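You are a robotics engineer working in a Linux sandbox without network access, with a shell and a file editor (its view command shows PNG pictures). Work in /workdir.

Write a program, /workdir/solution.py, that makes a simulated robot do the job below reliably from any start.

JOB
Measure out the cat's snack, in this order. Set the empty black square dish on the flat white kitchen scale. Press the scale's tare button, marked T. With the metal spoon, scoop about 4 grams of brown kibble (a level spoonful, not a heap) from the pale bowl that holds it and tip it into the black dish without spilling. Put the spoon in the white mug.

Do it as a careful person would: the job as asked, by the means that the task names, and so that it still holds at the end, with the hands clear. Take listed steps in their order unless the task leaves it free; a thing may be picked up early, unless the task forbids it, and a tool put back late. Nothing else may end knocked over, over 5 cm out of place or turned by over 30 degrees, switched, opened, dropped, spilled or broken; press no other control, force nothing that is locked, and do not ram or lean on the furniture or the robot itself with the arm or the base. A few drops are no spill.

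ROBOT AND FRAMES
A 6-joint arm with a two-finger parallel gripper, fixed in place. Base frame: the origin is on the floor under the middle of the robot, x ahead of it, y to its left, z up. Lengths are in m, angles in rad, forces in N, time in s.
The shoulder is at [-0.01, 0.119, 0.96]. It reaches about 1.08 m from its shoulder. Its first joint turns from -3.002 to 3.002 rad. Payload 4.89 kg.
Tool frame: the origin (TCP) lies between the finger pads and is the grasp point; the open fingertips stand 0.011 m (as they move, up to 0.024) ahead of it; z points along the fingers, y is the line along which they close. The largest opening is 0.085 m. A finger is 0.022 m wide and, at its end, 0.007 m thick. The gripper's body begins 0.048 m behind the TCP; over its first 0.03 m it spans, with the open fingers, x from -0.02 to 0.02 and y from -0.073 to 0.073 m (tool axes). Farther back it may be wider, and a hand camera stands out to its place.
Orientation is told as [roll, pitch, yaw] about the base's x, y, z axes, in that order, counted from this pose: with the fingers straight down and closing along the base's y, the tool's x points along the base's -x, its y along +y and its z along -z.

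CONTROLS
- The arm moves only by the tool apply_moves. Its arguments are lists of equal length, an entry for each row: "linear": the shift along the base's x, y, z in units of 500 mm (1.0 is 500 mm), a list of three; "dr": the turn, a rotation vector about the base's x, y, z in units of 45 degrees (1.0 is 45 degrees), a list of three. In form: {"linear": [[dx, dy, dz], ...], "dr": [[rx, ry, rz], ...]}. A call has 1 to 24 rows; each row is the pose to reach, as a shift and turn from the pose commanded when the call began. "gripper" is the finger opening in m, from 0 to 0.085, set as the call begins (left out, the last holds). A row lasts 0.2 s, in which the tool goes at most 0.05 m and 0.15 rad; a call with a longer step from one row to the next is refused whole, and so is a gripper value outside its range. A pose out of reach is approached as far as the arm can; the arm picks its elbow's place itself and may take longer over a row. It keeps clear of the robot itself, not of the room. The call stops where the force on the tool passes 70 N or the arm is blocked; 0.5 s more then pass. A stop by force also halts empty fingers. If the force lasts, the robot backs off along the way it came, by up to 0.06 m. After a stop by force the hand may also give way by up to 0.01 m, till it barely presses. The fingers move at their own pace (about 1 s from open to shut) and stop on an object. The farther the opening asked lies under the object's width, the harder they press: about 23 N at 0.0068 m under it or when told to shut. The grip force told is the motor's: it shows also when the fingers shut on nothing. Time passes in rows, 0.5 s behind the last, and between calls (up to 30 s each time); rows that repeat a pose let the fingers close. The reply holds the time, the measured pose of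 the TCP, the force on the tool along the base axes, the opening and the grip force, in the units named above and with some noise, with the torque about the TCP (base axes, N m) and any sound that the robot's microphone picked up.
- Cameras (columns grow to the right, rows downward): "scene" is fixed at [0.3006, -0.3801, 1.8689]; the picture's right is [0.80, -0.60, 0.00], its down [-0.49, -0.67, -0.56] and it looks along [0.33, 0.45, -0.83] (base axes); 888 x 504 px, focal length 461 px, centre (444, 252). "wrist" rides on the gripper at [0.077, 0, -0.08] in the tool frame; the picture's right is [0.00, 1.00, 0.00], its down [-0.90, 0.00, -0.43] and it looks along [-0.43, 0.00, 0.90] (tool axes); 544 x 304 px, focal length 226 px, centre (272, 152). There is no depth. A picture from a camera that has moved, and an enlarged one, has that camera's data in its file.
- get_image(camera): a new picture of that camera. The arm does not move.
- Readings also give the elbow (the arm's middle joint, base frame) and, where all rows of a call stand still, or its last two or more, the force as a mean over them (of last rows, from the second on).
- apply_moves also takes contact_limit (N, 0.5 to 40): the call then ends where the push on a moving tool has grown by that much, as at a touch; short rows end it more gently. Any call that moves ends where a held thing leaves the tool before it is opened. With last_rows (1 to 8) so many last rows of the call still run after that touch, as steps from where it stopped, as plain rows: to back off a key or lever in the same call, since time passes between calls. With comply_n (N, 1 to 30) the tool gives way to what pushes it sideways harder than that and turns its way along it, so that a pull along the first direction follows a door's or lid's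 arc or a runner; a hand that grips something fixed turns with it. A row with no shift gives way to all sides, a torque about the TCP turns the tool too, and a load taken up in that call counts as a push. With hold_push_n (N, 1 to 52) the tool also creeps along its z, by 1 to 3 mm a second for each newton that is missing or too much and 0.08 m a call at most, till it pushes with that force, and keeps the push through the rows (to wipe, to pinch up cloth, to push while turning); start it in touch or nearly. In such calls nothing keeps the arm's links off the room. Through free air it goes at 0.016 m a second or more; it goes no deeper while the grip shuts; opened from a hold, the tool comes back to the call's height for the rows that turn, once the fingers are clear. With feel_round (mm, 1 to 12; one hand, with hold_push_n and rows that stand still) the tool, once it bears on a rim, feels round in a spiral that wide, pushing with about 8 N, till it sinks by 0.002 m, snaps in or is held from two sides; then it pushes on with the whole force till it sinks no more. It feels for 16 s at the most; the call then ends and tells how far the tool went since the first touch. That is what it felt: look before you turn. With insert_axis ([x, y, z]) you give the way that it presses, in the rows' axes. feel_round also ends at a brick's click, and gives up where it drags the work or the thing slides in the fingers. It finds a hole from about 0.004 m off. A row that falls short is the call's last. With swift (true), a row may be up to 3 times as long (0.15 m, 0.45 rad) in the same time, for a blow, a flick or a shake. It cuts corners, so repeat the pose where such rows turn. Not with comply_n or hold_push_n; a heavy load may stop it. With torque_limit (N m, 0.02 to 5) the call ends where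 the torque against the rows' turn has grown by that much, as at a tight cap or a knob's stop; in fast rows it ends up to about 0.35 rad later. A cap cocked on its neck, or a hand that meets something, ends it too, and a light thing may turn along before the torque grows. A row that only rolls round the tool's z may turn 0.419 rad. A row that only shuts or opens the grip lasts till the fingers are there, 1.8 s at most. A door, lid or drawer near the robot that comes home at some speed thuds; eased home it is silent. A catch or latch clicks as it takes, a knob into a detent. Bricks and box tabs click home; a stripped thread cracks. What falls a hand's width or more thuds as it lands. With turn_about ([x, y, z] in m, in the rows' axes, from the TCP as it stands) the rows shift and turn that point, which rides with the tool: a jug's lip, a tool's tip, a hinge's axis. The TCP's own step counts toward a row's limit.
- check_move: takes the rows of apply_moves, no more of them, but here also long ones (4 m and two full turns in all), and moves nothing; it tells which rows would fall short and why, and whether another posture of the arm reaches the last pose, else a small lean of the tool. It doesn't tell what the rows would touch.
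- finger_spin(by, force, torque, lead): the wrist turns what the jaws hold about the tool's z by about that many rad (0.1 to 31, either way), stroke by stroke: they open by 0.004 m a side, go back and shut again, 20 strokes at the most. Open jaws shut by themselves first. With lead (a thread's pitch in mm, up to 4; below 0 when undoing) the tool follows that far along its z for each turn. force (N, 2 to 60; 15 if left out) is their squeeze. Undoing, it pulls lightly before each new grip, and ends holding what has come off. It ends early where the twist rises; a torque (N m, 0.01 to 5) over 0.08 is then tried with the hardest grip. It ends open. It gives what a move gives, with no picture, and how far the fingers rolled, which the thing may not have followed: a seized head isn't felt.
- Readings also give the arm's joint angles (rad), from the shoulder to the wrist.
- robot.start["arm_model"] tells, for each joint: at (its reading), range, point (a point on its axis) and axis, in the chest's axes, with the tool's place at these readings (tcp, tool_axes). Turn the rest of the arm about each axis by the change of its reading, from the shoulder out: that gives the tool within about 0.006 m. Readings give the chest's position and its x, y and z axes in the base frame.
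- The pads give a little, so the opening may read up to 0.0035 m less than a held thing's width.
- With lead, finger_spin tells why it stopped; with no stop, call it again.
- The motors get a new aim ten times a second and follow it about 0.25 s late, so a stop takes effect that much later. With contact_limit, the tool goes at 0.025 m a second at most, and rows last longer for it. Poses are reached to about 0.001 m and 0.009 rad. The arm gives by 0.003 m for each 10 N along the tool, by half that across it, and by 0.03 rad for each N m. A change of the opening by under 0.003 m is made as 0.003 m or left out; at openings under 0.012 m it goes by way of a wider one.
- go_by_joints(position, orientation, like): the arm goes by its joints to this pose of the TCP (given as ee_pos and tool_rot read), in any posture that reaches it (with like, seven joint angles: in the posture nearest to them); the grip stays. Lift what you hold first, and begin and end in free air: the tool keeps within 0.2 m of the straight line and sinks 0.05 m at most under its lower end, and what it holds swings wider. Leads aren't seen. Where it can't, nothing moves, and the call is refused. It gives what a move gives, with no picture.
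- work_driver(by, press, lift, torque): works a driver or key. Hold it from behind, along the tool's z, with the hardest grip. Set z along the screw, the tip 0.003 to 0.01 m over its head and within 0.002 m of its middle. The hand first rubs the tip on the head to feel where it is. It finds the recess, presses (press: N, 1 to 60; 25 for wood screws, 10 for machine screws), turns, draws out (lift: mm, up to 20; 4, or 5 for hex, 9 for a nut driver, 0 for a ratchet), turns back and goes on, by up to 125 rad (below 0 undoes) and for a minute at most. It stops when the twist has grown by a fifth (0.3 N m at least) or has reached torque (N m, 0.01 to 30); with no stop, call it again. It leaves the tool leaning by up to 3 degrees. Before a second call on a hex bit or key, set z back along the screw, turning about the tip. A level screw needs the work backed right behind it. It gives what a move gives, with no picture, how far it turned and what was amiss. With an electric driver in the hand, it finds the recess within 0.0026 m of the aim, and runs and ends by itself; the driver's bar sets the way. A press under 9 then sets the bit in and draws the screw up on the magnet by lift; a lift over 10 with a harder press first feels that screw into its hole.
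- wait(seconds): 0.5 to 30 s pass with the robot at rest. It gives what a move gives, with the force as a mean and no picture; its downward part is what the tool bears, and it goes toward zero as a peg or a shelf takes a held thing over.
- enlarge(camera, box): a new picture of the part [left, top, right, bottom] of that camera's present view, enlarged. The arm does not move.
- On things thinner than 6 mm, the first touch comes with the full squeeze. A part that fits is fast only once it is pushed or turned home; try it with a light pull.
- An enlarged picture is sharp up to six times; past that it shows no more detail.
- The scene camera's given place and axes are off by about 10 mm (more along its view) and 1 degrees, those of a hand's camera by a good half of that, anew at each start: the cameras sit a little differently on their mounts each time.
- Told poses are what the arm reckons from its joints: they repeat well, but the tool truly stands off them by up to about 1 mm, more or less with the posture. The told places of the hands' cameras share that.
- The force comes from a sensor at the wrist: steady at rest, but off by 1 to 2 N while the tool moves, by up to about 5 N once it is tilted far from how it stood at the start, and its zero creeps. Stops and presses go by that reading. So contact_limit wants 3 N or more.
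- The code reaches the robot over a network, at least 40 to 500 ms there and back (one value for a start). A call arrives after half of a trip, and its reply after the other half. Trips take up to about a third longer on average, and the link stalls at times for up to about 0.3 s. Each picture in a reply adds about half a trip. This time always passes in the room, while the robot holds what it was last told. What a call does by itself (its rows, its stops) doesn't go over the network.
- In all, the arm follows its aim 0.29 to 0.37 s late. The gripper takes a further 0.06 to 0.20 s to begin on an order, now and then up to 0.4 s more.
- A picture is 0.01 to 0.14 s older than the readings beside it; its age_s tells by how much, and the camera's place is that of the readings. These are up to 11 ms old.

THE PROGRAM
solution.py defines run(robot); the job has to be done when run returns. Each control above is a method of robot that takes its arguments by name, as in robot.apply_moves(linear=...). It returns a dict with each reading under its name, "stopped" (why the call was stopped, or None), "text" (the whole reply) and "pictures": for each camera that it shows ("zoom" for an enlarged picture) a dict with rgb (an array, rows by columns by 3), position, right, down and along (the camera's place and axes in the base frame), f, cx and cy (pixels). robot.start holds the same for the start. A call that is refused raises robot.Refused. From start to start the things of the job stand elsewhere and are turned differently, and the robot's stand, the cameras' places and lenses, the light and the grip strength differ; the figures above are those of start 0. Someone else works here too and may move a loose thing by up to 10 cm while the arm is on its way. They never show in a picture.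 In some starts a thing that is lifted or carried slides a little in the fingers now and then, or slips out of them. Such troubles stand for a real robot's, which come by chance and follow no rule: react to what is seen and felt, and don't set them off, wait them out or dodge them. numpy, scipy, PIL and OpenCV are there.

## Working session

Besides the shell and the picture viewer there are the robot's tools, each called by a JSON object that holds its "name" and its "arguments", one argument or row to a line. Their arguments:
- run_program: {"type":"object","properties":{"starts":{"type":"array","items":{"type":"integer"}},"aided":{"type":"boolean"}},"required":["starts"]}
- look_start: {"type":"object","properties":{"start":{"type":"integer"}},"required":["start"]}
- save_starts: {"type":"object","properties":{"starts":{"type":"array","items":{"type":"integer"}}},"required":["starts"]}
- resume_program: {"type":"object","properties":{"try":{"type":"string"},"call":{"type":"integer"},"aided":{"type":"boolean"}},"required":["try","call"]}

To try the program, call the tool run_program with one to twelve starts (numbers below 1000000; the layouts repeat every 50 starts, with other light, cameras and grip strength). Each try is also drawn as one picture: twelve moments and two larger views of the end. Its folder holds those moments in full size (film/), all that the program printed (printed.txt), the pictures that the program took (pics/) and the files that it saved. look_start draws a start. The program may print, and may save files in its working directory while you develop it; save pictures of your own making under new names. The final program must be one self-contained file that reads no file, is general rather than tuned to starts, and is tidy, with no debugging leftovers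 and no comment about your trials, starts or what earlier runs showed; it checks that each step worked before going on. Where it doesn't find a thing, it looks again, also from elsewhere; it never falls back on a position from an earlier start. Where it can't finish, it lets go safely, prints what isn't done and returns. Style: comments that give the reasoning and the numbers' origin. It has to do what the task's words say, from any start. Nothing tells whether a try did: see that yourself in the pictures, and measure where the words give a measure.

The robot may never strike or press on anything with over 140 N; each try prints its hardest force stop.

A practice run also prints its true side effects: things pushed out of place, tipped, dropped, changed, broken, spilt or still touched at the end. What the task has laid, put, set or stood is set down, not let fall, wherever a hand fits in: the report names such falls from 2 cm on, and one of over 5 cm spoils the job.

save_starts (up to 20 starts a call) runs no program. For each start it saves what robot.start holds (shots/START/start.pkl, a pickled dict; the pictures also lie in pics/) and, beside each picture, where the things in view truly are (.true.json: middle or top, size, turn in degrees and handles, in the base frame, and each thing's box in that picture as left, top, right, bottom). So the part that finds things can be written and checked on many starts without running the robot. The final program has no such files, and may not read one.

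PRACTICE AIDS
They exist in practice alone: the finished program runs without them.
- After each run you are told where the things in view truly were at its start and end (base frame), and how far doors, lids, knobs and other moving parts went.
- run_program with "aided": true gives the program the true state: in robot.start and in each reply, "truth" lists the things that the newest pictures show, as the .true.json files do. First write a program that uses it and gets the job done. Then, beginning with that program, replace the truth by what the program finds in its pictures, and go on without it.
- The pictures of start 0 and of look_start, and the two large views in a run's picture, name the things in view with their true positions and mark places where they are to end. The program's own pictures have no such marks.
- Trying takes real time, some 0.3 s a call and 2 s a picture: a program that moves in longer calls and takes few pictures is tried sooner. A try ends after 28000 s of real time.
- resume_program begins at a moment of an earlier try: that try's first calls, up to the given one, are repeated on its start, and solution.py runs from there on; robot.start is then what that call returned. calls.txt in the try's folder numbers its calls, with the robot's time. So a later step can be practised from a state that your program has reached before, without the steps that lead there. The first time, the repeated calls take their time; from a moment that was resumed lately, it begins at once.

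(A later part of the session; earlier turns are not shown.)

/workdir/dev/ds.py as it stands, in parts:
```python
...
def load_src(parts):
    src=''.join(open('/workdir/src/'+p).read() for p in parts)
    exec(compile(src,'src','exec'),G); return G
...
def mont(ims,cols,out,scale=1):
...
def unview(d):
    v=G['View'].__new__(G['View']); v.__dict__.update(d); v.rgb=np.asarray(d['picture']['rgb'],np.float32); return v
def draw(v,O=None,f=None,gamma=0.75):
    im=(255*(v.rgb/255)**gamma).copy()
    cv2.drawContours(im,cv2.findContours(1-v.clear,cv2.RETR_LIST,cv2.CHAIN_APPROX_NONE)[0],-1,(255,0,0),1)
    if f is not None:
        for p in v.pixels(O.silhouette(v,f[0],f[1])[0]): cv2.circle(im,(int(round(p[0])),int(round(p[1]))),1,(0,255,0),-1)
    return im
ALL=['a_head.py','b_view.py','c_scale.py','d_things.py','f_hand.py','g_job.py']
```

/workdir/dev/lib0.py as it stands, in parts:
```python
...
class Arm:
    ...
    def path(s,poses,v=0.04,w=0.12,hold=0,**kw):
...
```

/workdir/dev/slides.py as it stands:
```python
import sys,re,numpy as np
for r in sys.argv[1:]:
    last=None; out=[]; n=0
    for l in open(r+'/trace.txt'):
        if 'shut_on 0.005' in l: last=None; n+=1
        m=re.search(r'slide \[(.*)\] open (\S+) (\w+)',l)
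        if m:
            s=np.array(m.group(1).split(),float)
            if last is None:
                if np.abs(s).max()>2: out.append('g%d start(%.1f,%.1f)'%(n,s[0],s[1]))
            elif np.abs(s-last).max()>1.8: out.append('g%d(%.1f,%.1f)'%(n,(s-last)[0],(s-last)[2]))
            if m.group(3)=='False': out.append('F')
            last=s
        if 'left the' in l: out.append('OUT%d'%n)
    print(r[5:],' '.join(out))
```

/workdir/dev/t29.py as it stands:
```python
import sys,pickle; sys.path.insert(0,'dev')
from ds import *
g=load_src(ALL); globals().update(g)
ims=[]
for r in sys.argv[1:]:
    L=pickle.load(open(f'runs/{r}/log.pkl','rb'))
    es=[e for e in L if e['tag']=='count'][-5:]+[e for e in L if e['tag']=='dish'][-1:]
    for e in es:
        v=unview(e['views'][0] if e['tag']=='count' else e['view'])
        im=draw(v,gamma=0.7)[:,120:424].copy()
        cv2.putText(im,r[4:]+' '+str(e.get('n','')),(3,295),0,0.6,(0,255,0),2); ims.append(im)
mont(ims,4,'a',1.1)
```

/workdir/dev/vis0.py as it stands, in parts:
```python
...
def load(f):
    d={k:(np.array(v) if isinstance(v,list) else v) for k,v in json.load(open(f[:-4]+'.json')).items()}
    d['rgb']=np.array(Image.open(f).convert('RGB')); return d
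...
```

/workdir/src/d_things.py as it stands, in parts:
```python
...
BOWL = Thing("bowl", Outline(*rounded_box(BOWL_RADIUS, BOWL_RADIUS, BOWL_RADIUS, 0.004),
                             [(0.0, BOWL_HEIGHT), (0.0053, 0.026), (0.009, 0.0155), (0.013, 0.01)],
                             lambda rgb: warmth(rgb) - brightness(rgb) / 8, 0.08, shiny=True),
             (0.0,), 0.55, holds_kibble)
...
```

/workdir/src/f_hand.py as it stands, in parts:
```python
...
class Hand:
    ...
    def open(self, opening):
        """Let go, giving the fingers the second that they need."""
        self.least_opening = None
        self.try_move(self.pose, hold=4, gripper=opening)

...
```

{"name": "run_program", "arguments": {
  "starts": [3,18,21,27]
}}

```text
start 3: the program ran to its end; ended at 330 s after 185 calls; force stops 0; side effects: none; picture: runs/031_start3/film.png
truly, at the start (base frame, m): feeder dish middle [0.564, -0.173, 0.932], turned -32.0 degrees; kitchen scale pan top [0.618, -0.36, 0.928], turned -90.0 degrees; kitchen scale tare button middle [0.514, -0.415, 0.929], slid to -0.0 (shut 0.0, open 0.002); dessert spoon middle [0.567, 0.205, 0.914], turned 126.0 degrees; cat bowl middle [0.526, 0.029, 0.932], turned -101.0 degrees; mug middle [0.766, 0.224, 0.96], turned -120.0 degrees; frother lid middle [0.735, -0.2, 1.098], turned -110.0 degrees; frothing jug middle [0.743, -0.178, 1.022], turned -110.0 degrees; milk frother start button middle [0.677, -0.179, 0.941], slid to -0.0 (shut 0.0, open 0.002); kitchen scale middle [0.6, -0.36, 0.919], turned -90.0 degrees; match box middle [0.82, -0.34, 1.184], turned -10.0 degrees; milk frother middle [0.735, -0.2, 0.939], turned -110.0 degrees; microwave door middle [0.748, -0.459, 1.046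], turned to 0.0 degrees (shut 0.0, open 100.0); kettle lid middle [0.818, 0.068, 1.125], turned to -0.0 degrees (shut 0.0, open 82.0)
truly, at the end (base frame, m): feeder dish middle [0.618, -0.36, 0.95], turned 0.0 degrees; kitchen scale pan top [0.618, -0.36, 0.928], turned -90.0 degrees; kitchen scale tare button middle [0.514, -0.415, 0.929], slid to -0.0 (shut 0.0, open 0.002); dessert spoon middle [0.794, 0.231, 0.992], turned 62.0 degrees; cat bowl middle [0.526, 0.029, 0.932], turned -101.0 degrees; mug middle [0.766, 0.224, 0.96], turned -120.0 degrees; kitchen scale middle [0.6, -0.36, 0.919], turned -90.0 degrees; microwave door middle [0.748, -0.459, 1.046], turned to 0.0 degrees (shut 0.0, open 100.0); frother lid middle [0.735, -0.2, 1.098], turned -110.0 degrees; match box middle [0.82, -0.34, 1.184], turned -10.0 degrees; frothing jug middle [0.743, -0.178, 1.022], turned -110.0 degrees; milk frother start button middle [0.677, -0.179, 0.941], slid to -0.0 (shut 0.0, open 0.002); chocolate gift box middle [0.61, -0.59, 0.942], turned -94.0 degrees; milk frother middle [0.735, -0.2, 0.939], turned -110.0 degrees; microwave timer dial middle [0.72, -0.688, 1.004], turned to 0.0 degrees (shut 0.0, open 300.0); popcorn bag middle [0.93, -0.497, 1.212]
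truly, parts that move: kitchen scale tare button slides from 0 (shut) to 2 (open) mm: -0 at the start, -0 to 1.5 on the way, -0 at the end; milk frother start button slides from 0 (shut) to 2 (open) mm: -0 at the start, -0 to -0 on the way, -0 at the end; microwave door turns from 0 (shut) to 100 (open) degrees: 0 at the start, 0 to 0 on the way, 0 at the end; kettle lid turns from 0 (shut) to 82 (open) degrees: -0 at the start, -0 to -0 on the way, -0 at the end; kettle switch turns from 0 (shut) to 14 (open) degrees: 0 at the start, 0 to 0 on the way, 0 at the end; washing machine soap drawer slides from 0 (shut) to 200 (open) mm: 0 at the start, 0 to 0 on the way, 0 at the end; washing machine program dial turns from 0 (shut) to 315 (open) degrees: 0 at the start, 0 to 0 on the way, 0 at the end; microwave turntable turns from 0 (shut) to 90 (open) degrees: 0 at the start, 0 to 0 on the way, 0 at the end
Looking again: the held thing slipped out.
Looking again: the spoon is not where it was.
Done: the scale shows 4 g, and the spoon is in the mug.
counts [5, 9]

start 18: the program ran to its end; ended at 276 s after 170 calls; force stops 0; side effects: none; picture: runs/031_start18/film.png
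truly, at the start (base frame, m): feeder dish middle [0.577, -0.032, 0.932], turned -22.0 degrees; kitchen scale pan top [0.668, -0.26, 0.928], turned -90.0 degrees; kitchen scale tare button middle [0.564, -0.315, 0.929], slid to -0.0 (shut 0.0, open 0.002); dessert spoon middle [0.63, 0.27, 0.914], turned -90.0 degrees; cat bowl middle [0.576, 0.166, 0.932], turned -7.0 degrees; mug middle [0.816, 0.324, 0.96], turned -120.0 degrees
truly, at the end (base frame, m): feeder dish middle [0.669, -0.259, 0.95], turned 0.0 degrees; kitchen scale pan top [0.668, -0.26, 0.928], turned -90.0 degrees; kitchen scale tare button middle [0.564, -0.315, 0.929], slid to -0.0 (shut 0.0, open 0.002); dessert spoon middle [0.844, 0.331, 0.992], turned 61.0 degrees; cat bowl middle [0.576, 0.166, 0.932], turned -7.0 degrees; mug middle [0.816, 0.324, 0.96], turned -120.0 degrees; kitchen scale middle [0.65, -0.26, 0.919], turned -90.0 degrees; microwave door middle [0.798, -0.359, 1.046], turned to 0.0 degrees (shut 0.0, open 100.0); frother lid middle [0.785, -0.1, 1.098], turned -110.0 degrees; match box middle [0.87, -0.24, 1.184], turned -10.0 degrees; frothing jug middle [0.793, -0.078, 1.022], turned -110.0 degrees; milk frother start button middle [0.727, -0.079, 0.941], slid to -0.0 (shut 0.0, open 0.002); chocolate gift box middle [0.66, -0.49, 0.942], turned -94.0 degrees; milk frother middle [0.785, -0.1, 0.939], turned -110.0 degrees; microwave power dial middle [0.77, -0.589, 1.097], turned to 180.0 degrees (shut 0.0, open 180.0); microwave timer dial middle [0.77, -0.589, 1.004], turned to 0.0 degrees (shut 0.0, open 300.0)
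truly, parts that move: kitchen scale tare button slides from 0 (shut) to 2 (open) mm: -0 at the start, -0 to 1.5 on the way, -0 at the end; kettle lid turns from 0 (shut) to 82 (open) degrees: -0 at the start, -0 to -0 on the way, -0 at the end; milk frother start button slides from 0 (shut) to 2 (open) mm: -0 at the start, -0 to -0 on the way, -0 at the end; washing machine program dial turns from 0 (shut) to 315 (open) degrees: 0 at the start, 0 to 0 on the way, 0 at the end; microwave door turns from 0 (shut) to 100 (open) degrees: 0 at the start, 0 to 0 on the way, 0 at the end; microwave power dial turns from 0 (shut) to 180 (open) degrees: 180 at the start, 180 to 180 on the way, 180 at the end; microwave timer dial turns from 0 (shut) to 300 (open) degrees: 0 at the start, 0 to 0 on the way, 0 at the end; washing machine power button slides from 0 (shut) to 2 (open) mm: -0 at the start, -0 to -0 on the way, -0 at the end
Done: the scale shows 4 g, and the spoon is in the mug.
counts [4, 10, 3, 16, 8]

start 21: the program ran to its end; ended at 222 s after 125 calls; force stops 0; side effects: none; picture: runs/031_start21/film.png
truly, at the start (base frame, m): feeder dish middle [0.531, -0.085, 0.932], turned -93.0 degrees; kitchen scale pan top [0.618, -0.31, 0.928], turned -90.0 degrees; kitchen scale tare button middle [0.514, -0.365, 0.929], slid to -0.0 (shut 0.0, open 0.002); dessert spoon middle [0.554, 0.235, 0.914], turned 97.0 degrees; cat bowl middle [0.566, 0.094, 0.932], turned -130.0 degrees; mug middle [0.766, 0.274, 0.96], turned -120.0 degrees; kitchen scale middle [0.6, -0.31, 0.919], turned -90.0 degrees; frother lid middle [0.735, -0.15, 1.098], turned -110.0 degrees; microwave door middle [0.748, -0.409, 1.046], turned to 0.0 degrees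 (shut 0.0, open 100.0); match box middle [0.82, -0.29, 1.184], turned -10.0 degrees; frothing jug middle [0.743, -0.128, 1.022], turned -110.0 degrees; milk frother start button middle [0.677, -0.129, 0.941], slid to -0.0 (shut 0.0, open 0.002); chocolate gift box middle [0.61, -0.54, 0.942], turned -94.0 degrees
truly, at the end (base frame, m): feeder dish middle [0.62, -0.31, 0.95], turned -90.0 degrees; kitchen scale pan top [0.618, -0.31, 0.928], turned -90.0 degrees; kitchen scale tare button middle [0.514, -0.365, 0.929], slid to -0.0 (shut 0.0, open 0.002); dessert spoon middle [0.797, 0.287, 0.99], turned -98.0 degrees; cat bowl middle [0.566, 0.094, 0.932], turned -130.0 degrees; mug middle [0.766, 0.274, 0.96], turned -120.0 degrees; kitchen scale middle [0.6, -0.31, 0.919], turned -90.0 degrees; microwave door middle [0.748, -0.409, 1.046], turned to 0.0 degrees (shut 0.0, open 100.0); frother lid middle [0.735, -0.15, 1.098], turned -110.0 degrees; match box middle [0.82, -0.29, 1.184], turned -10.0 degrees; frothing jug middle [0.743, -0.128, 1.022], turned -110.0 degrees; milk frother start button middle [0.677, -0.129, 0.941], slid to -0.0 (shut 0.0, open 0.002); chocolate gift box middle [0.61, -0.54, 0.942], turned -94.0 degrees; milk frother middle [0.735, -0.15, 0.939], turned -110.0 degrees; microwave power dial middle [0.72, -0.639, 1.097], turned to 180.0 degrees (shut 0.0, open 180.0); microwave timer dial middle [0.72, -0.639, 1.004], turned to 0.0 degrees (shut 0.0, open 300.0)
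truly, parts that move: kitchen scale tare button slides from 0 (shut) to 2 (open) mm: -0 at the start, -0 to 1.6 on the way, -0 at the end; microwave door turns from 0 (shut) to 100 (open) degrees: 0 at the start, 0 to 0 on the way, 0 at the end; milk frother start button slides from 0 (shut) to 2 (open) mm: -0 at the start, -0 to -0 on the way, -0 at the end; kettle lid turns from 0 (shut) to 82 (open) degrees: -0 at the start, -0 to -0 on the way, -0 at the end; kettle switch turns from 0 (shut) to 14 (open) degrees: 0 at the start, 0 to 0 on the way, 0 at the end; microwave power dial turns from 0 (shut) to 180 (open) degrees: 180 at the start, 180 to 180 on the way, 180 at the end; microwave turntable turns from 0 (shut) to 90 (open) degrees: 0 at the start, 0 to 0 on the way, 0 at the end; microwave timer dial turns from 0 (shut) to 300 (open) degrees: 0 at the start, 0 to 0 on the way, 0 at the end
Done: the scale shows 4 g, and the spoon is in the mug.
counts [10, 9]

start 27: the program ran to its end; ended at 293 s after 177 calls; force stops 0; side effects: none; picture: runs/031_start27/film.png
truly, at the start (base frame, m): feeder dish middle [0.604, -0.078, 0.932], turned 71.0 degrees; kitchen scale pan top [0.668, -0.31, 0.928], turned -90.0 degrees; kitchen scale tare button middle [0.564, -0.365, 0.929], slid to -0.0 (shut 0.0, open 0.002); dessert spoon middle [0.598, 0.384, 0.914], turned -163.0 degrees; cat bowl middle [0.582, 0.106, 0.932], turned -84.0 degrees; mug middle [0.816, 0.274, 0.96], turned -120.0 degrees; frother lid middle [0.785, -0.15, 1.098], turned -110.0 degrees; kettle lid middle [0.868, 0.118, 1.125], turned to -0.0 degrees (shut 0.0, open 82.0)
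truly, at the end (base frame, m): feeder dish middle [0.669, -0.31, 0.95], turned 90.0 degrees; kitchen scale pan top [0.668, -0.31, 0.928], turned -90.0 degrees; kitchen scale tare button middle [0.564, -0.365, 0.929], slid to -0.0 (shut 0.0, open 0.002); dessert spoon middle [0.847, 0.288, 0.99], turned -96.0 degrees; cat bowl middle [0.582, 0.106, 0.932], turned -84.0 degrees; mug middle [0.816, 0.274, 0.96], turned -120.0 degrees; kitchen scale middle [0.65, -0.31, 0.919], turned -90.0 degrees; microwave door middle [0.798, -0.409, 1.046], turned to 0.0 degrees (shut 0.0, open 100.0); frother lid middle [0.785, -0.15, 1.098], turned -110.0 degrees; match box middle [0.87, -0.29, 1.184], turned -10.0 degrees; frothing jug middle [0.793, -0.128, 1.022], turned -110.0 degrees; milk frother start button middle [0.727, -0.129, 0.941], slid to -0.0 (shut 0.0, open 0.002); chocolate gift box middle [0.66, -0.54, 0.942], turned -94.0 degrees; milk frother middle [0.785, -0.15, 0.939], turned -110.0 degrees; microwave power dial middle [0.77, -0.638, 1.097], turned to 180.0 degrees (shut 0.0, open 180.0); microwave timer dial middle [0.77, -0.638, 1.004], turned to 0.0 degrees (shut 0.0, open 300.0)
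truly, parts that move: kitchen scale tare button slides from 0 (shut) to 2 (open) mm: -0 at the start, -0 to 1.1 on the way, -0 at the end; kettle lid turns from 0 (shut) to 82 (open) degrees: -0 at the start, -0 to -0 on the way, -0 at the end; milk frother start button slides from 0 (shut) to 2 (open) mm: -0 at the start, -0 to -0 on the way, -0 at the end; washing machine soap drawer slides from 0 (shut) to 200 (open) mm: 0 at the start, 0 to 0 on the way, 0 at the end; microwave door turns from 0 (shut) to 100 (open) degrees: 0 at the start, 0 to 0 on the way, 0 at the end; microwave power dial turns from 0 (shut) to 180 (open) degrees: 180 at the start, 180 to 180 on the way, 180 at the end; microwave timer dial turns from 0 (shut) to 300 (open) degrees: 0 at the start, 0 to 0 on the way, 0 at the end; microwave turntable turns from 0 (shut) to 90 (open) degrees: 0 at the start, 0 to 0 on the way, 0 at the end
Done: the scale shows 4 g, and the spoon is in the mug.
counts [7, 11, 12, 5, 12, 9]
```

```bash
cd /workdir; python dev/slides.py runs/031_start*; for s in 3 18 21 27; do echo == $s; grep -B3 -A8 "lean view" runs/031_start$s/trace.txt | cut -c1-130; grep -E "scoop|left the" runs/031_start$s/trace.txt | cut -c1-140| tr '\n' ' '; echo; done; cat > dev/t32.py <<'E'
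import sys; sys.path.insert(0,'dev')
from ds import *
g=load_src(ALL); globals().update(g)
ims=[]
for r in sys.argv[1:]:
    L=pickle.load(open(r+'/log.pkl','rb'))
    for e in [e for e in L if e['tag']=='lean'][:1]:
        ims.append(draw(unview(e['view']),BOWL.outline,(e['at'],0.0)))
mont(ims,2,'b',1)
E
python dev/t32.py runs/031_start*; python dev/t29.py 031_start18 031_start27
```

```text
031_start18 g2 start(-3.6,0.2) g2(-11.4,-0.8) F g3(-8.1,-3.3) F g4(-6.4,-3.0) F g5(-4.6,-11.6)
031_start21 g2(-3.0,-1.0) g2(-2.2,-1.6) F g3(-0.8,-11.6)
031_start27 g2 start(-4.7,0.2) g2(-5.7,-2.0) F g3(-4.4,-1.7) g3(-5.1,-1.3) F g4(-2.2,-1.2) g5(-2.8,-6.2)
031_start3 OUT1 g3 start(-3.6,-0.4) g3(-3.9,-0.6) F g4 start(-3.3,-0.2) g4(-2.3,-0.7) F
== 3
 200.3 shut_on 0.005 0.015 -> True
 200.3   opening 0.0088 [0.5835 0.1538 0.9345]
 200.3 seat err 1.1 slide [ 0.4 -0.4  0. ] open 0.0088 True
 207.6 lean view (0.5254 0.0299 0.9106 h0.0 s0.57)
 211.3    stop: stopped in row 9: touchs [0.5261 0.1369 0.9653] [0.  0.3 0. ]
 217.7 shut_on 0.005 0.015 -> True
 217.7   opening 0.0085 [0.5257 0.1403 0.9516]
 217.7 seat err 0.4 slide [-3.6 -0.4  0. ] open 0.0085 True
 219.6 regrip -> None
 222.1 bowl in place (0.5258 0.0291 0.9106 h-0.0 s0.86)
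 222.1 seat err 0.4 slide [-3.9 -0.3  0.2] open 0.0085 True
 231.8 scoop 0.01 -> 5
 112.5    stop: stopped in row 5: the held thing left the tool; the commanded pose is now the measured one [0.5263 0.1913 0.9752] [ 0.1  0.6  231.8 scoop 0.01 -> 5  260.6 scoop 0.00473404255319149 -> 9 
== 18
  98.6 shut_on 0.005 0.015 -> True
  98.6   opening 0.0088 [0.6454 0.2704 0.9344]
  98.6 seat err 0.5 slide [ 0.7 -0.5  0. ] open 0.0088 True
 108.2 lean view (0.5753 0.1670 0.9107 h-0.0 s0.58)
 111.4    stop: stopped in row 8: touchs [0.5758 0.2754 0.9649] [-0.1  0.3  1.4]
 117.0 shut_on 0.005 0.015 -> True
 117.0   opening 0.0088 [0.5764 0.2783 0.9517]
 117.0 seat err -0.1 slide [-3.6  0.2  0. ] open 0.0088 True
 118.7 regrip -> None
 121.0 bowl in place (0.5751 0.1676 0.9107 h0.0 s0.84)
 121.0 seat err -0.1 slide [-3.9  0.   0.3] open 0.0088 True
 129.8 scoop 0.01 -> 4
 129.8 scoop 0.01 -> 4  156.8 scoop 0.0032340425531914895 -> 10  170.4 scoop 0.005468085106382979 -> 3  197.3 scoop -0.0027978723404255322 -> 16  211.2 scoop 0.008436170212765957 -> 8 
== 21
 105.7 shut_on 0.005 0.015 -> True
 105.7   opening 0.0092 [0.537  0.2329 0.9333]
 105.7 seat err 0.6 slide [ 0.8 -0.   0. ] open 0.0092 True
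 115.6 lean view (0.5656 0.0936 0.9097 h0.0 s0.70)
 119.3    stop: stopped in row 9: touchs [0.5654 0.2012 0.9634] [-0.6 -1.2  0.6]
 125.6 shut_on 0.005 0.015 -> True
 125.6   opening 0.0088 [0.5649 0.204  0.9505]
 125.6 seat err 1.1 slide [-0.1  0.2  0. ] open 0.0088 True
 127.4 regrip -> None
 128.8 bowl in place (0.5653 0.0932 0.9097 h-0.0 s0.98)
 128.8 seat err 1.1 slide [-0.3  0.1 -0.1] open 0.0088 True
 138.5 scoop 0.01 -> 10
 138.5 scoop 0.01 -> 10  153.4 scoop 0.01223404255319149 -> 9 
== 27
 100.6 shut_on 0.005 0.015 -> True
 100.6   opening 0.0088 [0.6021 0.3681 0.9341]
 100.6 seat err 0.5 slide [-0.7  0.3  0. ] open 0.0088 True
 109.0 lean view (0.5808 0.1057 0.9106 h-0.0 s0.53)
 113.3    stop: stopped in row 9: touchs [0.5803 0.2127 0.9656] [-0.1  0.8  0.1]
 119.0 shut_on 0.005 0.015 -> True
 119.0   opening 0.0088 [0.5806 0.2167 0.9514]
 119.0 seat err 0.7 slide [-4.7  0.2  0. ] open 0.0088 True
 120.7 regrip -> None
 123.0 bowl in place (0.5810 0.1065 0.9106 h-0.0 s0.89)
 123.0 seat err 0.7 slide [-4.8  0.2 -0. ] open 0.0088 True
 132.1 scoop 0.01 -> 7
 132.1 scoop 0.01 -> 7  158.9 scoop 0.007734042553191489 -> 11  172.9 scoop 0.011468085106382978 -> 12  187.1 scoop 0.01670212765957447 -> 5  214.5 scoop 0.011436170212765958 -> 12  228.6 scoop 0.016670212765957447 -> 9 
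```

View /workdir/view/b.png

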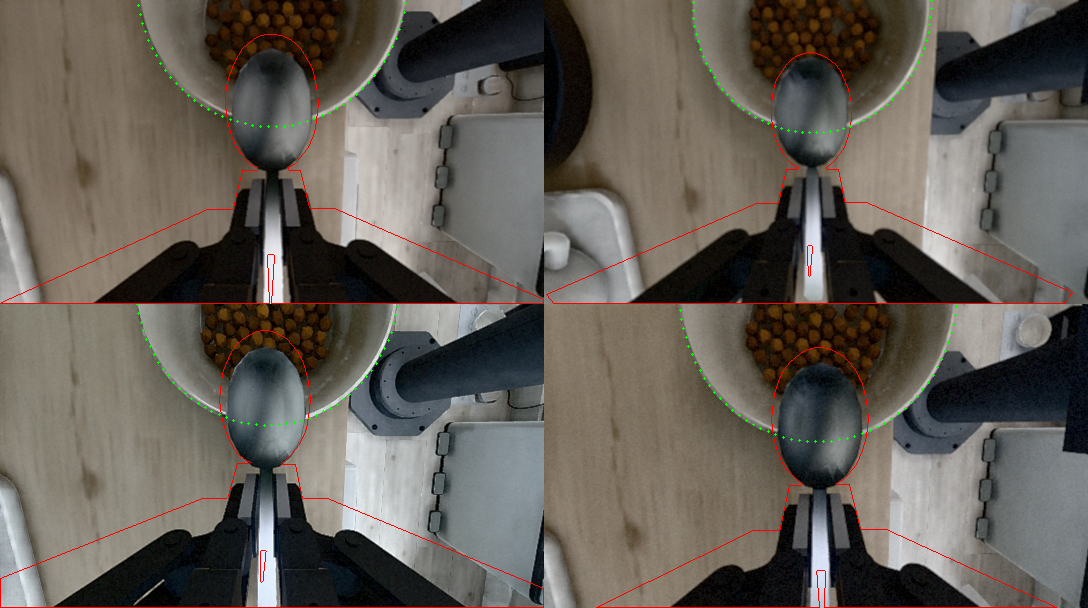

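View /workdir/view/a.png

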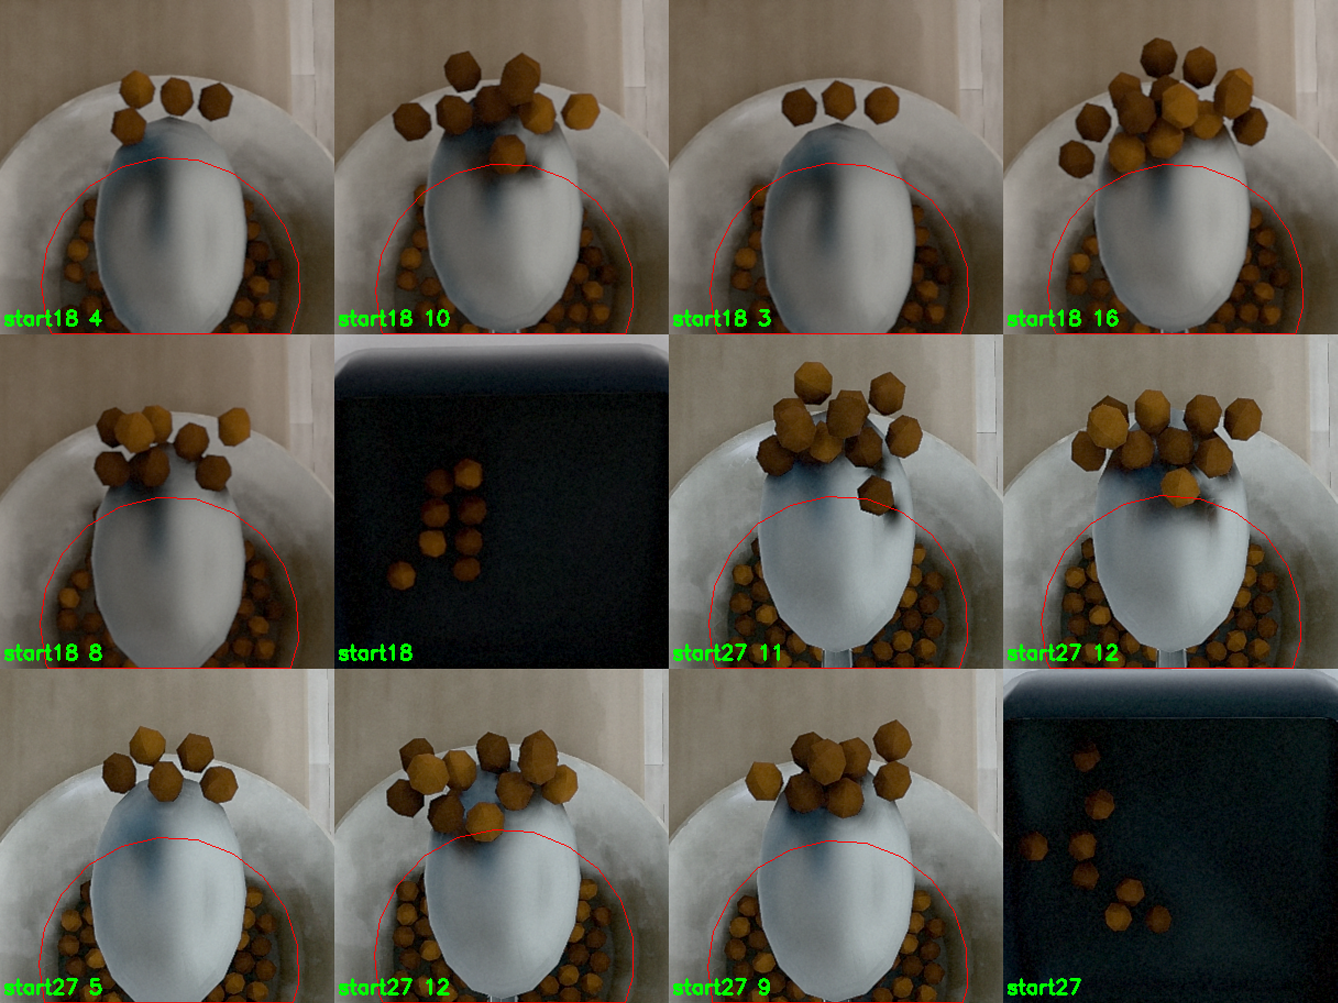

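```bash
cd /workdir && ls && cat build.sh && wc -l src/*.py && cat src/a_head.py src/b_view.py
```

```text
build.sh
dev
pics
runs
shots
solution.py
src
start0
view
#!/bin/sh
cd /workdir
cat src/a_head.py src/b_view.py src/c_scale.py src/d_things.py src/f_hand.py src/g_job.py > solution.py
for f in "$@"; do cat dev/$f.py >> solution.py; done
python -m py_compile solution.py && rm -rf __pycache__ && wc -l solution.py
   75 src/a_head.py
  245 src/b_view.py
  120 src/c_scale.py
  169 src/d_things.py
  221 src/f_hand.py
  618 src/g_job.py
 1448 total
"""Measure out the cat's snack: dish on the scale, tare, 4 g of kibble, spoon in the mug.

Everything is found with the hand camera, which is first calibrated on the scale's
display. Each thing is looked at again just before it is used, since it may have been
moved, and each step is checked by the grip's opening, a picture or the display.

Lengths are in m and angles in rad. The things' sizes were measured in rectified
pictures of them; heights count from the worktop.
"""
import copy
from collections import namedtuple

import cv2
import numpy as np
from scipy import ndimage
from scipy.optimize import least_squares
from scipy.spatial.transform import Rotation

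UP = np.array([0.0, 0.0, 1.0])
DEG = np.pi / 180

# The hand, in the tool's frame (from the robot's description).
CAMERA_AT = np.array([0.077, 0.0, -0.08])
CAMERA_AXES = np.array([[0.0, -0.9026, -0.4305], [1.0, 0.0, 0.0], [0.0, -0.4305, 0.9026]])
CAMERA_SIZE = np.array([544, 304])
FINGER_REACH = 0.024            # shut fingertips, ahead of the TCP
WIDE_OPEN = 0.085

# A worktop's usual height. It only aims the first search; the true one is measured.
USUAL_WORKTOP = 0.90


class Trouble(Exception):
    """A step that cannot be finished."""


class Setback(Exception):
    """Something has slipped or moved: free the hand, look afresh and go on."""


def level(heading):
    """The level unit vector at this heading from the base's x."""
    return np.array([np.cos(heading), np.sin(heading), 0.0])


def turned(heading):
    """The rotation by this heading about the vertical."""
    return Rotation.from_rotvec(heading * UP).as_matrix()


def tool_axes(heading, dip=0.0):
    """Tool axes with x (the camera's side) at this heading, dipping below the level.

    Without dip the fingers point straight down; heading pi is the pose that the
    robot's orientation readings count from.
    """
    x = np.cos(dip) * level(heading) - np.sin(dip) * UP
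    z = -np.cos(dip) * UP - np.sin(dip) * level(heading)
    return np.column_stack([x, np.cross(z, x), z])


def spoon_axes(heading, pitch):
    """Axes with x at this heading, pitched down by so much, and z on the upper side."""
    return tool_axes(heading, pitch) * (1, -1, -1)


def wrapped(angle, period=2 * np.pi):
    """The angle brought to within half a period of zero."""
    return (angle + period / 2) % period - period / 2


def flat_distance(a, b):
    return float(np.hypot(a[0] - b[0], a[1] - b[1]))


# ---------------------------------------------------------------------------------------
# Pictures

def told_axes(picture):
    return np.column_stack([picture["right"], picture["down"], picture["along"]])


class View:
    """A picture with its camera's geometry.

    `mount` corrects the told camera pose: a shift and a rotation vector in the camera's
    own axes.
    """

    def __init__(self, picture, mount):
        told = told_axes(picture)
        self.picture = picture
        self.origin = np.asarray(picture["position"]) + told @ mount[:3]
        self.axes = told @ Rotation.from_rotvec(mount[3:]).as_matrix()
        self.f = picture["f"]
        self.centre = np.array([picture["cx"], picture["cy"]]) - 0.5
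        self.rgb = np.asarray(picture["rgb"], np.float32)
        self.clear = np.ones(self.rgb.shape[:2], np.uint8)

    def hide(self, points):
        """Count what lies behind the hull of these points as out of sight."""
        hull = cv2.convexHull(np.round(self.pixels(points)).astype(np.int32))
        cv2.fillConvexPoly(self.clear, hull, 0)

    def pixels(self, points):
        local = (np.asarray(points) - self.origin) @ self.axes
        return self.centre + self.f * local[..., :2] / np.maximum(local[..., 2:], 0.005)

    def on_plane(self, pixels, z):
        """Where the rays through these pixels meet the level plane at height z."""
        slopes = (np.asarray(pixels) - self.centre) / self.f
        rays = np.concatenate([slopes, np.ones_like(slopes[..., :1])], -1) @ self.axes.T
        return self.origin + rays * ((z - self.origin[2]) / rays[..., 2])[..., None]

    def colours(self, points):
        """The colours at a 2-D array of points, and which of the points are in sight."""
        uv = self.pixels(points).astype(np.float32)
        rgb = cv2.remap(self.rgb, uv, None, cv2.INTER_LINEAR, borderMode=cv2.BORDER_REPLICATE)
        return rgb, cv2.remap(self.clear, uv, None, cv2.INTER_NEAREST) > 0

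    def pixel_size(self, point):
        return float(np.linalg.norm(point - self.origin)) / self.f

    def in_frame(self, origin, axes):
        """The same picture, for points that are given in another frame."""
        other = copy.copy(self)
        other.origin, other.axes = (self.origin - origin) @ axes, axes.T @ self.axes
        return other


def level_grid(centre, half, step):
    """Points of a level square about the centre: rows run along x, columns along y."""
    n = int(round(half / step))
    offsets = np.arange(-n, n + 1) * step
    return np.stack(np.broadcast_arrays(centre[0] + offsets[:, None],
                                        centre[1] + offsets[None, :], centre[2]), -1)


def grey(rgb):
    return rgb.mean(-1)


# Colour features are logarithms, so that exposure and colour cast only add a constant,
# which drops out of every comparison between a thing and what surrounds it. The added
# 10 grey levels keep the grain of dark parts small.

def brightness(rgb):
    return np.log(grey(rgb) + 10)


def warmth(rgb):
    """Red over blue: about 0 for steel and china, 0.4 for the wood, over 1 for kibble."""
    return np.log(rgb[..., 0] + 10) - np.log(rgb[..., 2] + 10)


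def greenness(rgb):
    """About 0.13 for the scale's display, and near 0 for wood and for white."""
    logs = np.log(rgb + 10)
    return logs[..., 1] - (logs[..., 0] + logs[..., 2]) / 2


# A found thing: the middle of its foot, its heading, the share of its visible outline
# that the picture bears out, and its pitch if it does not lie level.
Found = namedtuple("Found", "at heading score pitch", defaults=[0.0])


class Outline:
    """A thing's outline seen from above, to be fitted to the edges in a picture.

    `rings` are (inset, height) pairs: the outline, drawn in by so much, at that height;
    the first is the rim. `feature` is a colour feature that rises by at least `step`
    along the normals. For a shiny thing, a step in brightness either way counts too.
    """

    def __init__(self, points, normals, rings, feature, step, shiny=False):
        flat = np.zeros(len(points))
        self.normals = np.column_stack([normals, flat])
        self.rings = np.array([np.column_stack([points - inset * normals, flat + height])
                               for inset, height in rings])
        self.feature, self.step, self.shiny = feature, step, shiny

    def search(self, view, centre, half, headings=(0.0,), count=6):
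        """Fits at the likeliest places within `half` of the centre, the best first.

        The rim is slid over a level picture of the feature's slopes. The slopes are
        capped, so that many faint edges that agree outvote a single strong one.
        """
        cell, rim = 0.002, self.rings[0]
        margin = int(np.linalg.norm(rim[:, :2], axis=1).max() / cell) + 2
        grid = level_grid(centre + rim[:, 2].mean() * UP, half + margin * cell, cell)
        rgb, seen = view.colours(grid)
        slopes = np.array([3 * ndimage.gaussian_filter(self.feature(rgb), 1.2, order=order)
                           for order in ((1, 0), (0, 1))]) * seen
        slopes /= np.maximum(np.hypot(*slopes), self.step)
        votes = []
        for heading in headings:
            kernels = np.zeros((2 * margin + 1, 2 * margin + 1, 2), np.float32)
            cells = np.round((rim @ turned(heading).T)[:, :2] / cell).astype(int) + margin
            np.add.at(kernels, tuple(cells.T), (self.normals @ turned(heading).T)[:, :2])
            votes.append(sum(cv2.filter2D(slopes[i], -1, kernels[..., i]) for i in (0, 1)))
        votes = np.array(votes)[:, margin:-margin, margin:-margin]
        best = votes.max(0)
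        peaks = np.argwhere(best == ndimage.maximum_filter(best, 9))
        fits = [self.fit(view, np.append(grid[row + margin, column + margin, :2], centre[2]),
                         headings[votes[:, row, column].argmax()])
                for row, column in peaks[np.argsort(-best[tuple(peaks.T)])[:count]]]
        return sorted(fits, key=lambda found: -found.score)

    def silhouette(self, view, at, heading):
        """Points and normals of the outline, each on the ring that shows outermost."""
        normals = self.normals @ turned(heading).T
        rings = at + self.rings @ turned(heading).T
        outermost = outward_slope(view, rings, normals).argmax(0)
        return rings[outermost, np.arange(len(normals))], normals

    def edges(self, view, at, heading, reach):
        """For each point of the silhouette: the offset of the sharpest rise within reach,
        whether that rise is high enough, and whether the point is in sight."""
        points, normals = self.silhouette(view, at, heading)
        blur = max(view.pixel_size(at), reach / 8)
        offsets = np.arange(-reach - 3 * blur, reach + 3 * blur, blur / 4)
        rgb, seen = view.colours(points[:, None] + normals[:, None] * offsets[:, None])
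        # Scaled so that a sharp step gives its own height.
        rise, brighter = (10 * ndimage.gaussian_filter1d(feature(rgb), 4, order=1, mode="nearest")
                          for feature in (self.feature, brightness))
        rise += 0.5 * self.shiny * np.abs(brighter)
        rise[:, np.abs(offsets) > reach] = -np.inf
        # A logarithm rises fastest on an edge's dark side, so the plain colours place it.
        change = ndimage.gaussian_filter1d(rgb, 4, axis=1, order=1, mode="nearest")
        near = np.abs(offsets - offsets[rise.argmax(1), None]) <= 1.5 * blur
        steepest = (np.linalg.norm(change, axis=-1) * near).argmax(1)
        return (points, normals, offsets[steepest], rise.max(1) > self.step,
                seen[:, np.abs(offsets) < min(reach, 0.003)].all(1))

    def fit(self, view, at, heading, reaches=(0.006, 0.004, 0.003), lifted=False):
        """Pull the outline onto the picture's edges, looking less far each round.

        For a `lifted` thing the height is fitted, by its size, in place of the heading.
        """
        at = np.array(at, float)
        for reach in reaches:
            points, normals, offsets, sharp, seen = self.edges(view, at, heading, reach)
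            use = sharp & seen
            if use.sum() < 0.3 * len(use):
                return Found(at, heading, 0.0)
            third = (outward_slope(view, points, normals) if lifted
                     else np.cross(points - at, normals)[:, 2])
            design = np.column_stack([normals[:, :2], third])[use]
            change = robust_solution(design, offsets[use], reach / 5)
            at += change * (1, 1, lifted)
            heading += 0.0 if lifted else change[2]
        return Found(at, heading, self.score(view, at, heading))

    def fit_in_space(self, views, at, heading, pitch):
        """Fit the height and the pitch as well, which takes views from several places."""
        origin = np.zeros(3)
        for reach in (0.014, 0.01, 0.007, 0.005, 0.003, 0.003):
            axes, rows = spoon_axes(heading, pitch), []
            for view in views:
                own = view.in_frame(at, axes)
                points, normals, offsets, sharp, seen = self.edges(own, origin, 0.0, reach)
                slope = outward_slope(own, points, normals)
                rows.append(np.column_stack([normals[:, :2], slope, np.cross(points, normals)[:, 2],
                                             -slope * points[:, 0], offsets])[sharp & seen])
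            rows = np.vstack(rows)
            change = robust_solution(rows[:, :5], rows[:, 5], reach / 5, prior=1e-4)
            at, heading, pitch = at + axes @ change[:3], heading + change[3], pitch + change[4]
        axes = spoon_axes(heading, pitch)
        score = np.mean([self.score(view.in_frame(at, axes), origin, 0.0) for view in views])
        return Found(at, heading, score, pitch)

    def score(self, view, at, heading):
        _, _, offsets, sharp, seen = self.edges(view, at, heading, 0.004)
        near = np.abs(offsets) < 0.001 + view.pixel_size(at)
        return (sharp & seen & near).sum() / max(seen.sum(), 0.6 * len(seen))

    def contrast(self, view, found, inset, drop=0.0):
        """Brightness and warmth inside the rim, less those 8 mm outside the silhouette."""
        points, normals = self.silhouette(view, found.at, found.heading)
        inside = found.at + self.rings[0] @ turned(found.heading).T - inset * normals - drop * UP
        rgb, seen = view.colours(np.array([inside, points + 0.008 * normals]))
        inner, outer = rgb[:, seen.all(0) | ~seen.all(0).any()]
        return brightness(inner) - brightness(outer), warmth(inner) - warmth(outer)


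def outward_slope(view, points, normals):
    """How far the rays to these points run along the normals for each metre of descent."""
    rays = points - view.origin
    return (rays * normals).sum(-1) / -rays[..., 2]


def robust_solution(design, values, scale, prior=1e-6):
    """Least squares in which values off by much more than `scale` hardly count."""
    solution = np.zeros(design.shape[1])
    for width in (8, 4, 2, 1, 1, 1):
        weights = 1 / (1 + ((design @ solution - values) / (width * scale)) ** 2) ** 2
        weighted = design.T * weights
        solution = np.linalg.solve(weighted @ design + prior * np.eye(len(solution)),
                                   weighted @ values)
    return solution


def rounded_box(half_x, half_y, radius, spacing):
    """Points and outward normals round a box with rounded corners (or round a circle)."""
    points, normals = [], []
    for quarter in range(4):
        out, along = level(quarter * np.pi / 2)[:2], level((quarter + 1) * np.pi / 2)[:2]
        depth, half = (half_x, half_y) if quarter % 2 == 0 else (half_y, half_x)
        count = int(2 * (half - radius) / spacing)
        for share in (np.arange(count) + 0.5) / max(count, 1):
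            points.append(out * depth + along * (half - radius) * (2 * share - 1))
            normals.append(out)
        count = int(radius * np.pi / 2 / spacing)
        for share in (np.arange(count) + 0.5) / max(count, 1):
            normal = level((quarter + share) * np.pi / 2)[:2]
            points.append(out * (depth - radius) + along * (half - radius) + normal * radius)
            normals.append(normal)
    return np.array(points), np.array(normals)
```

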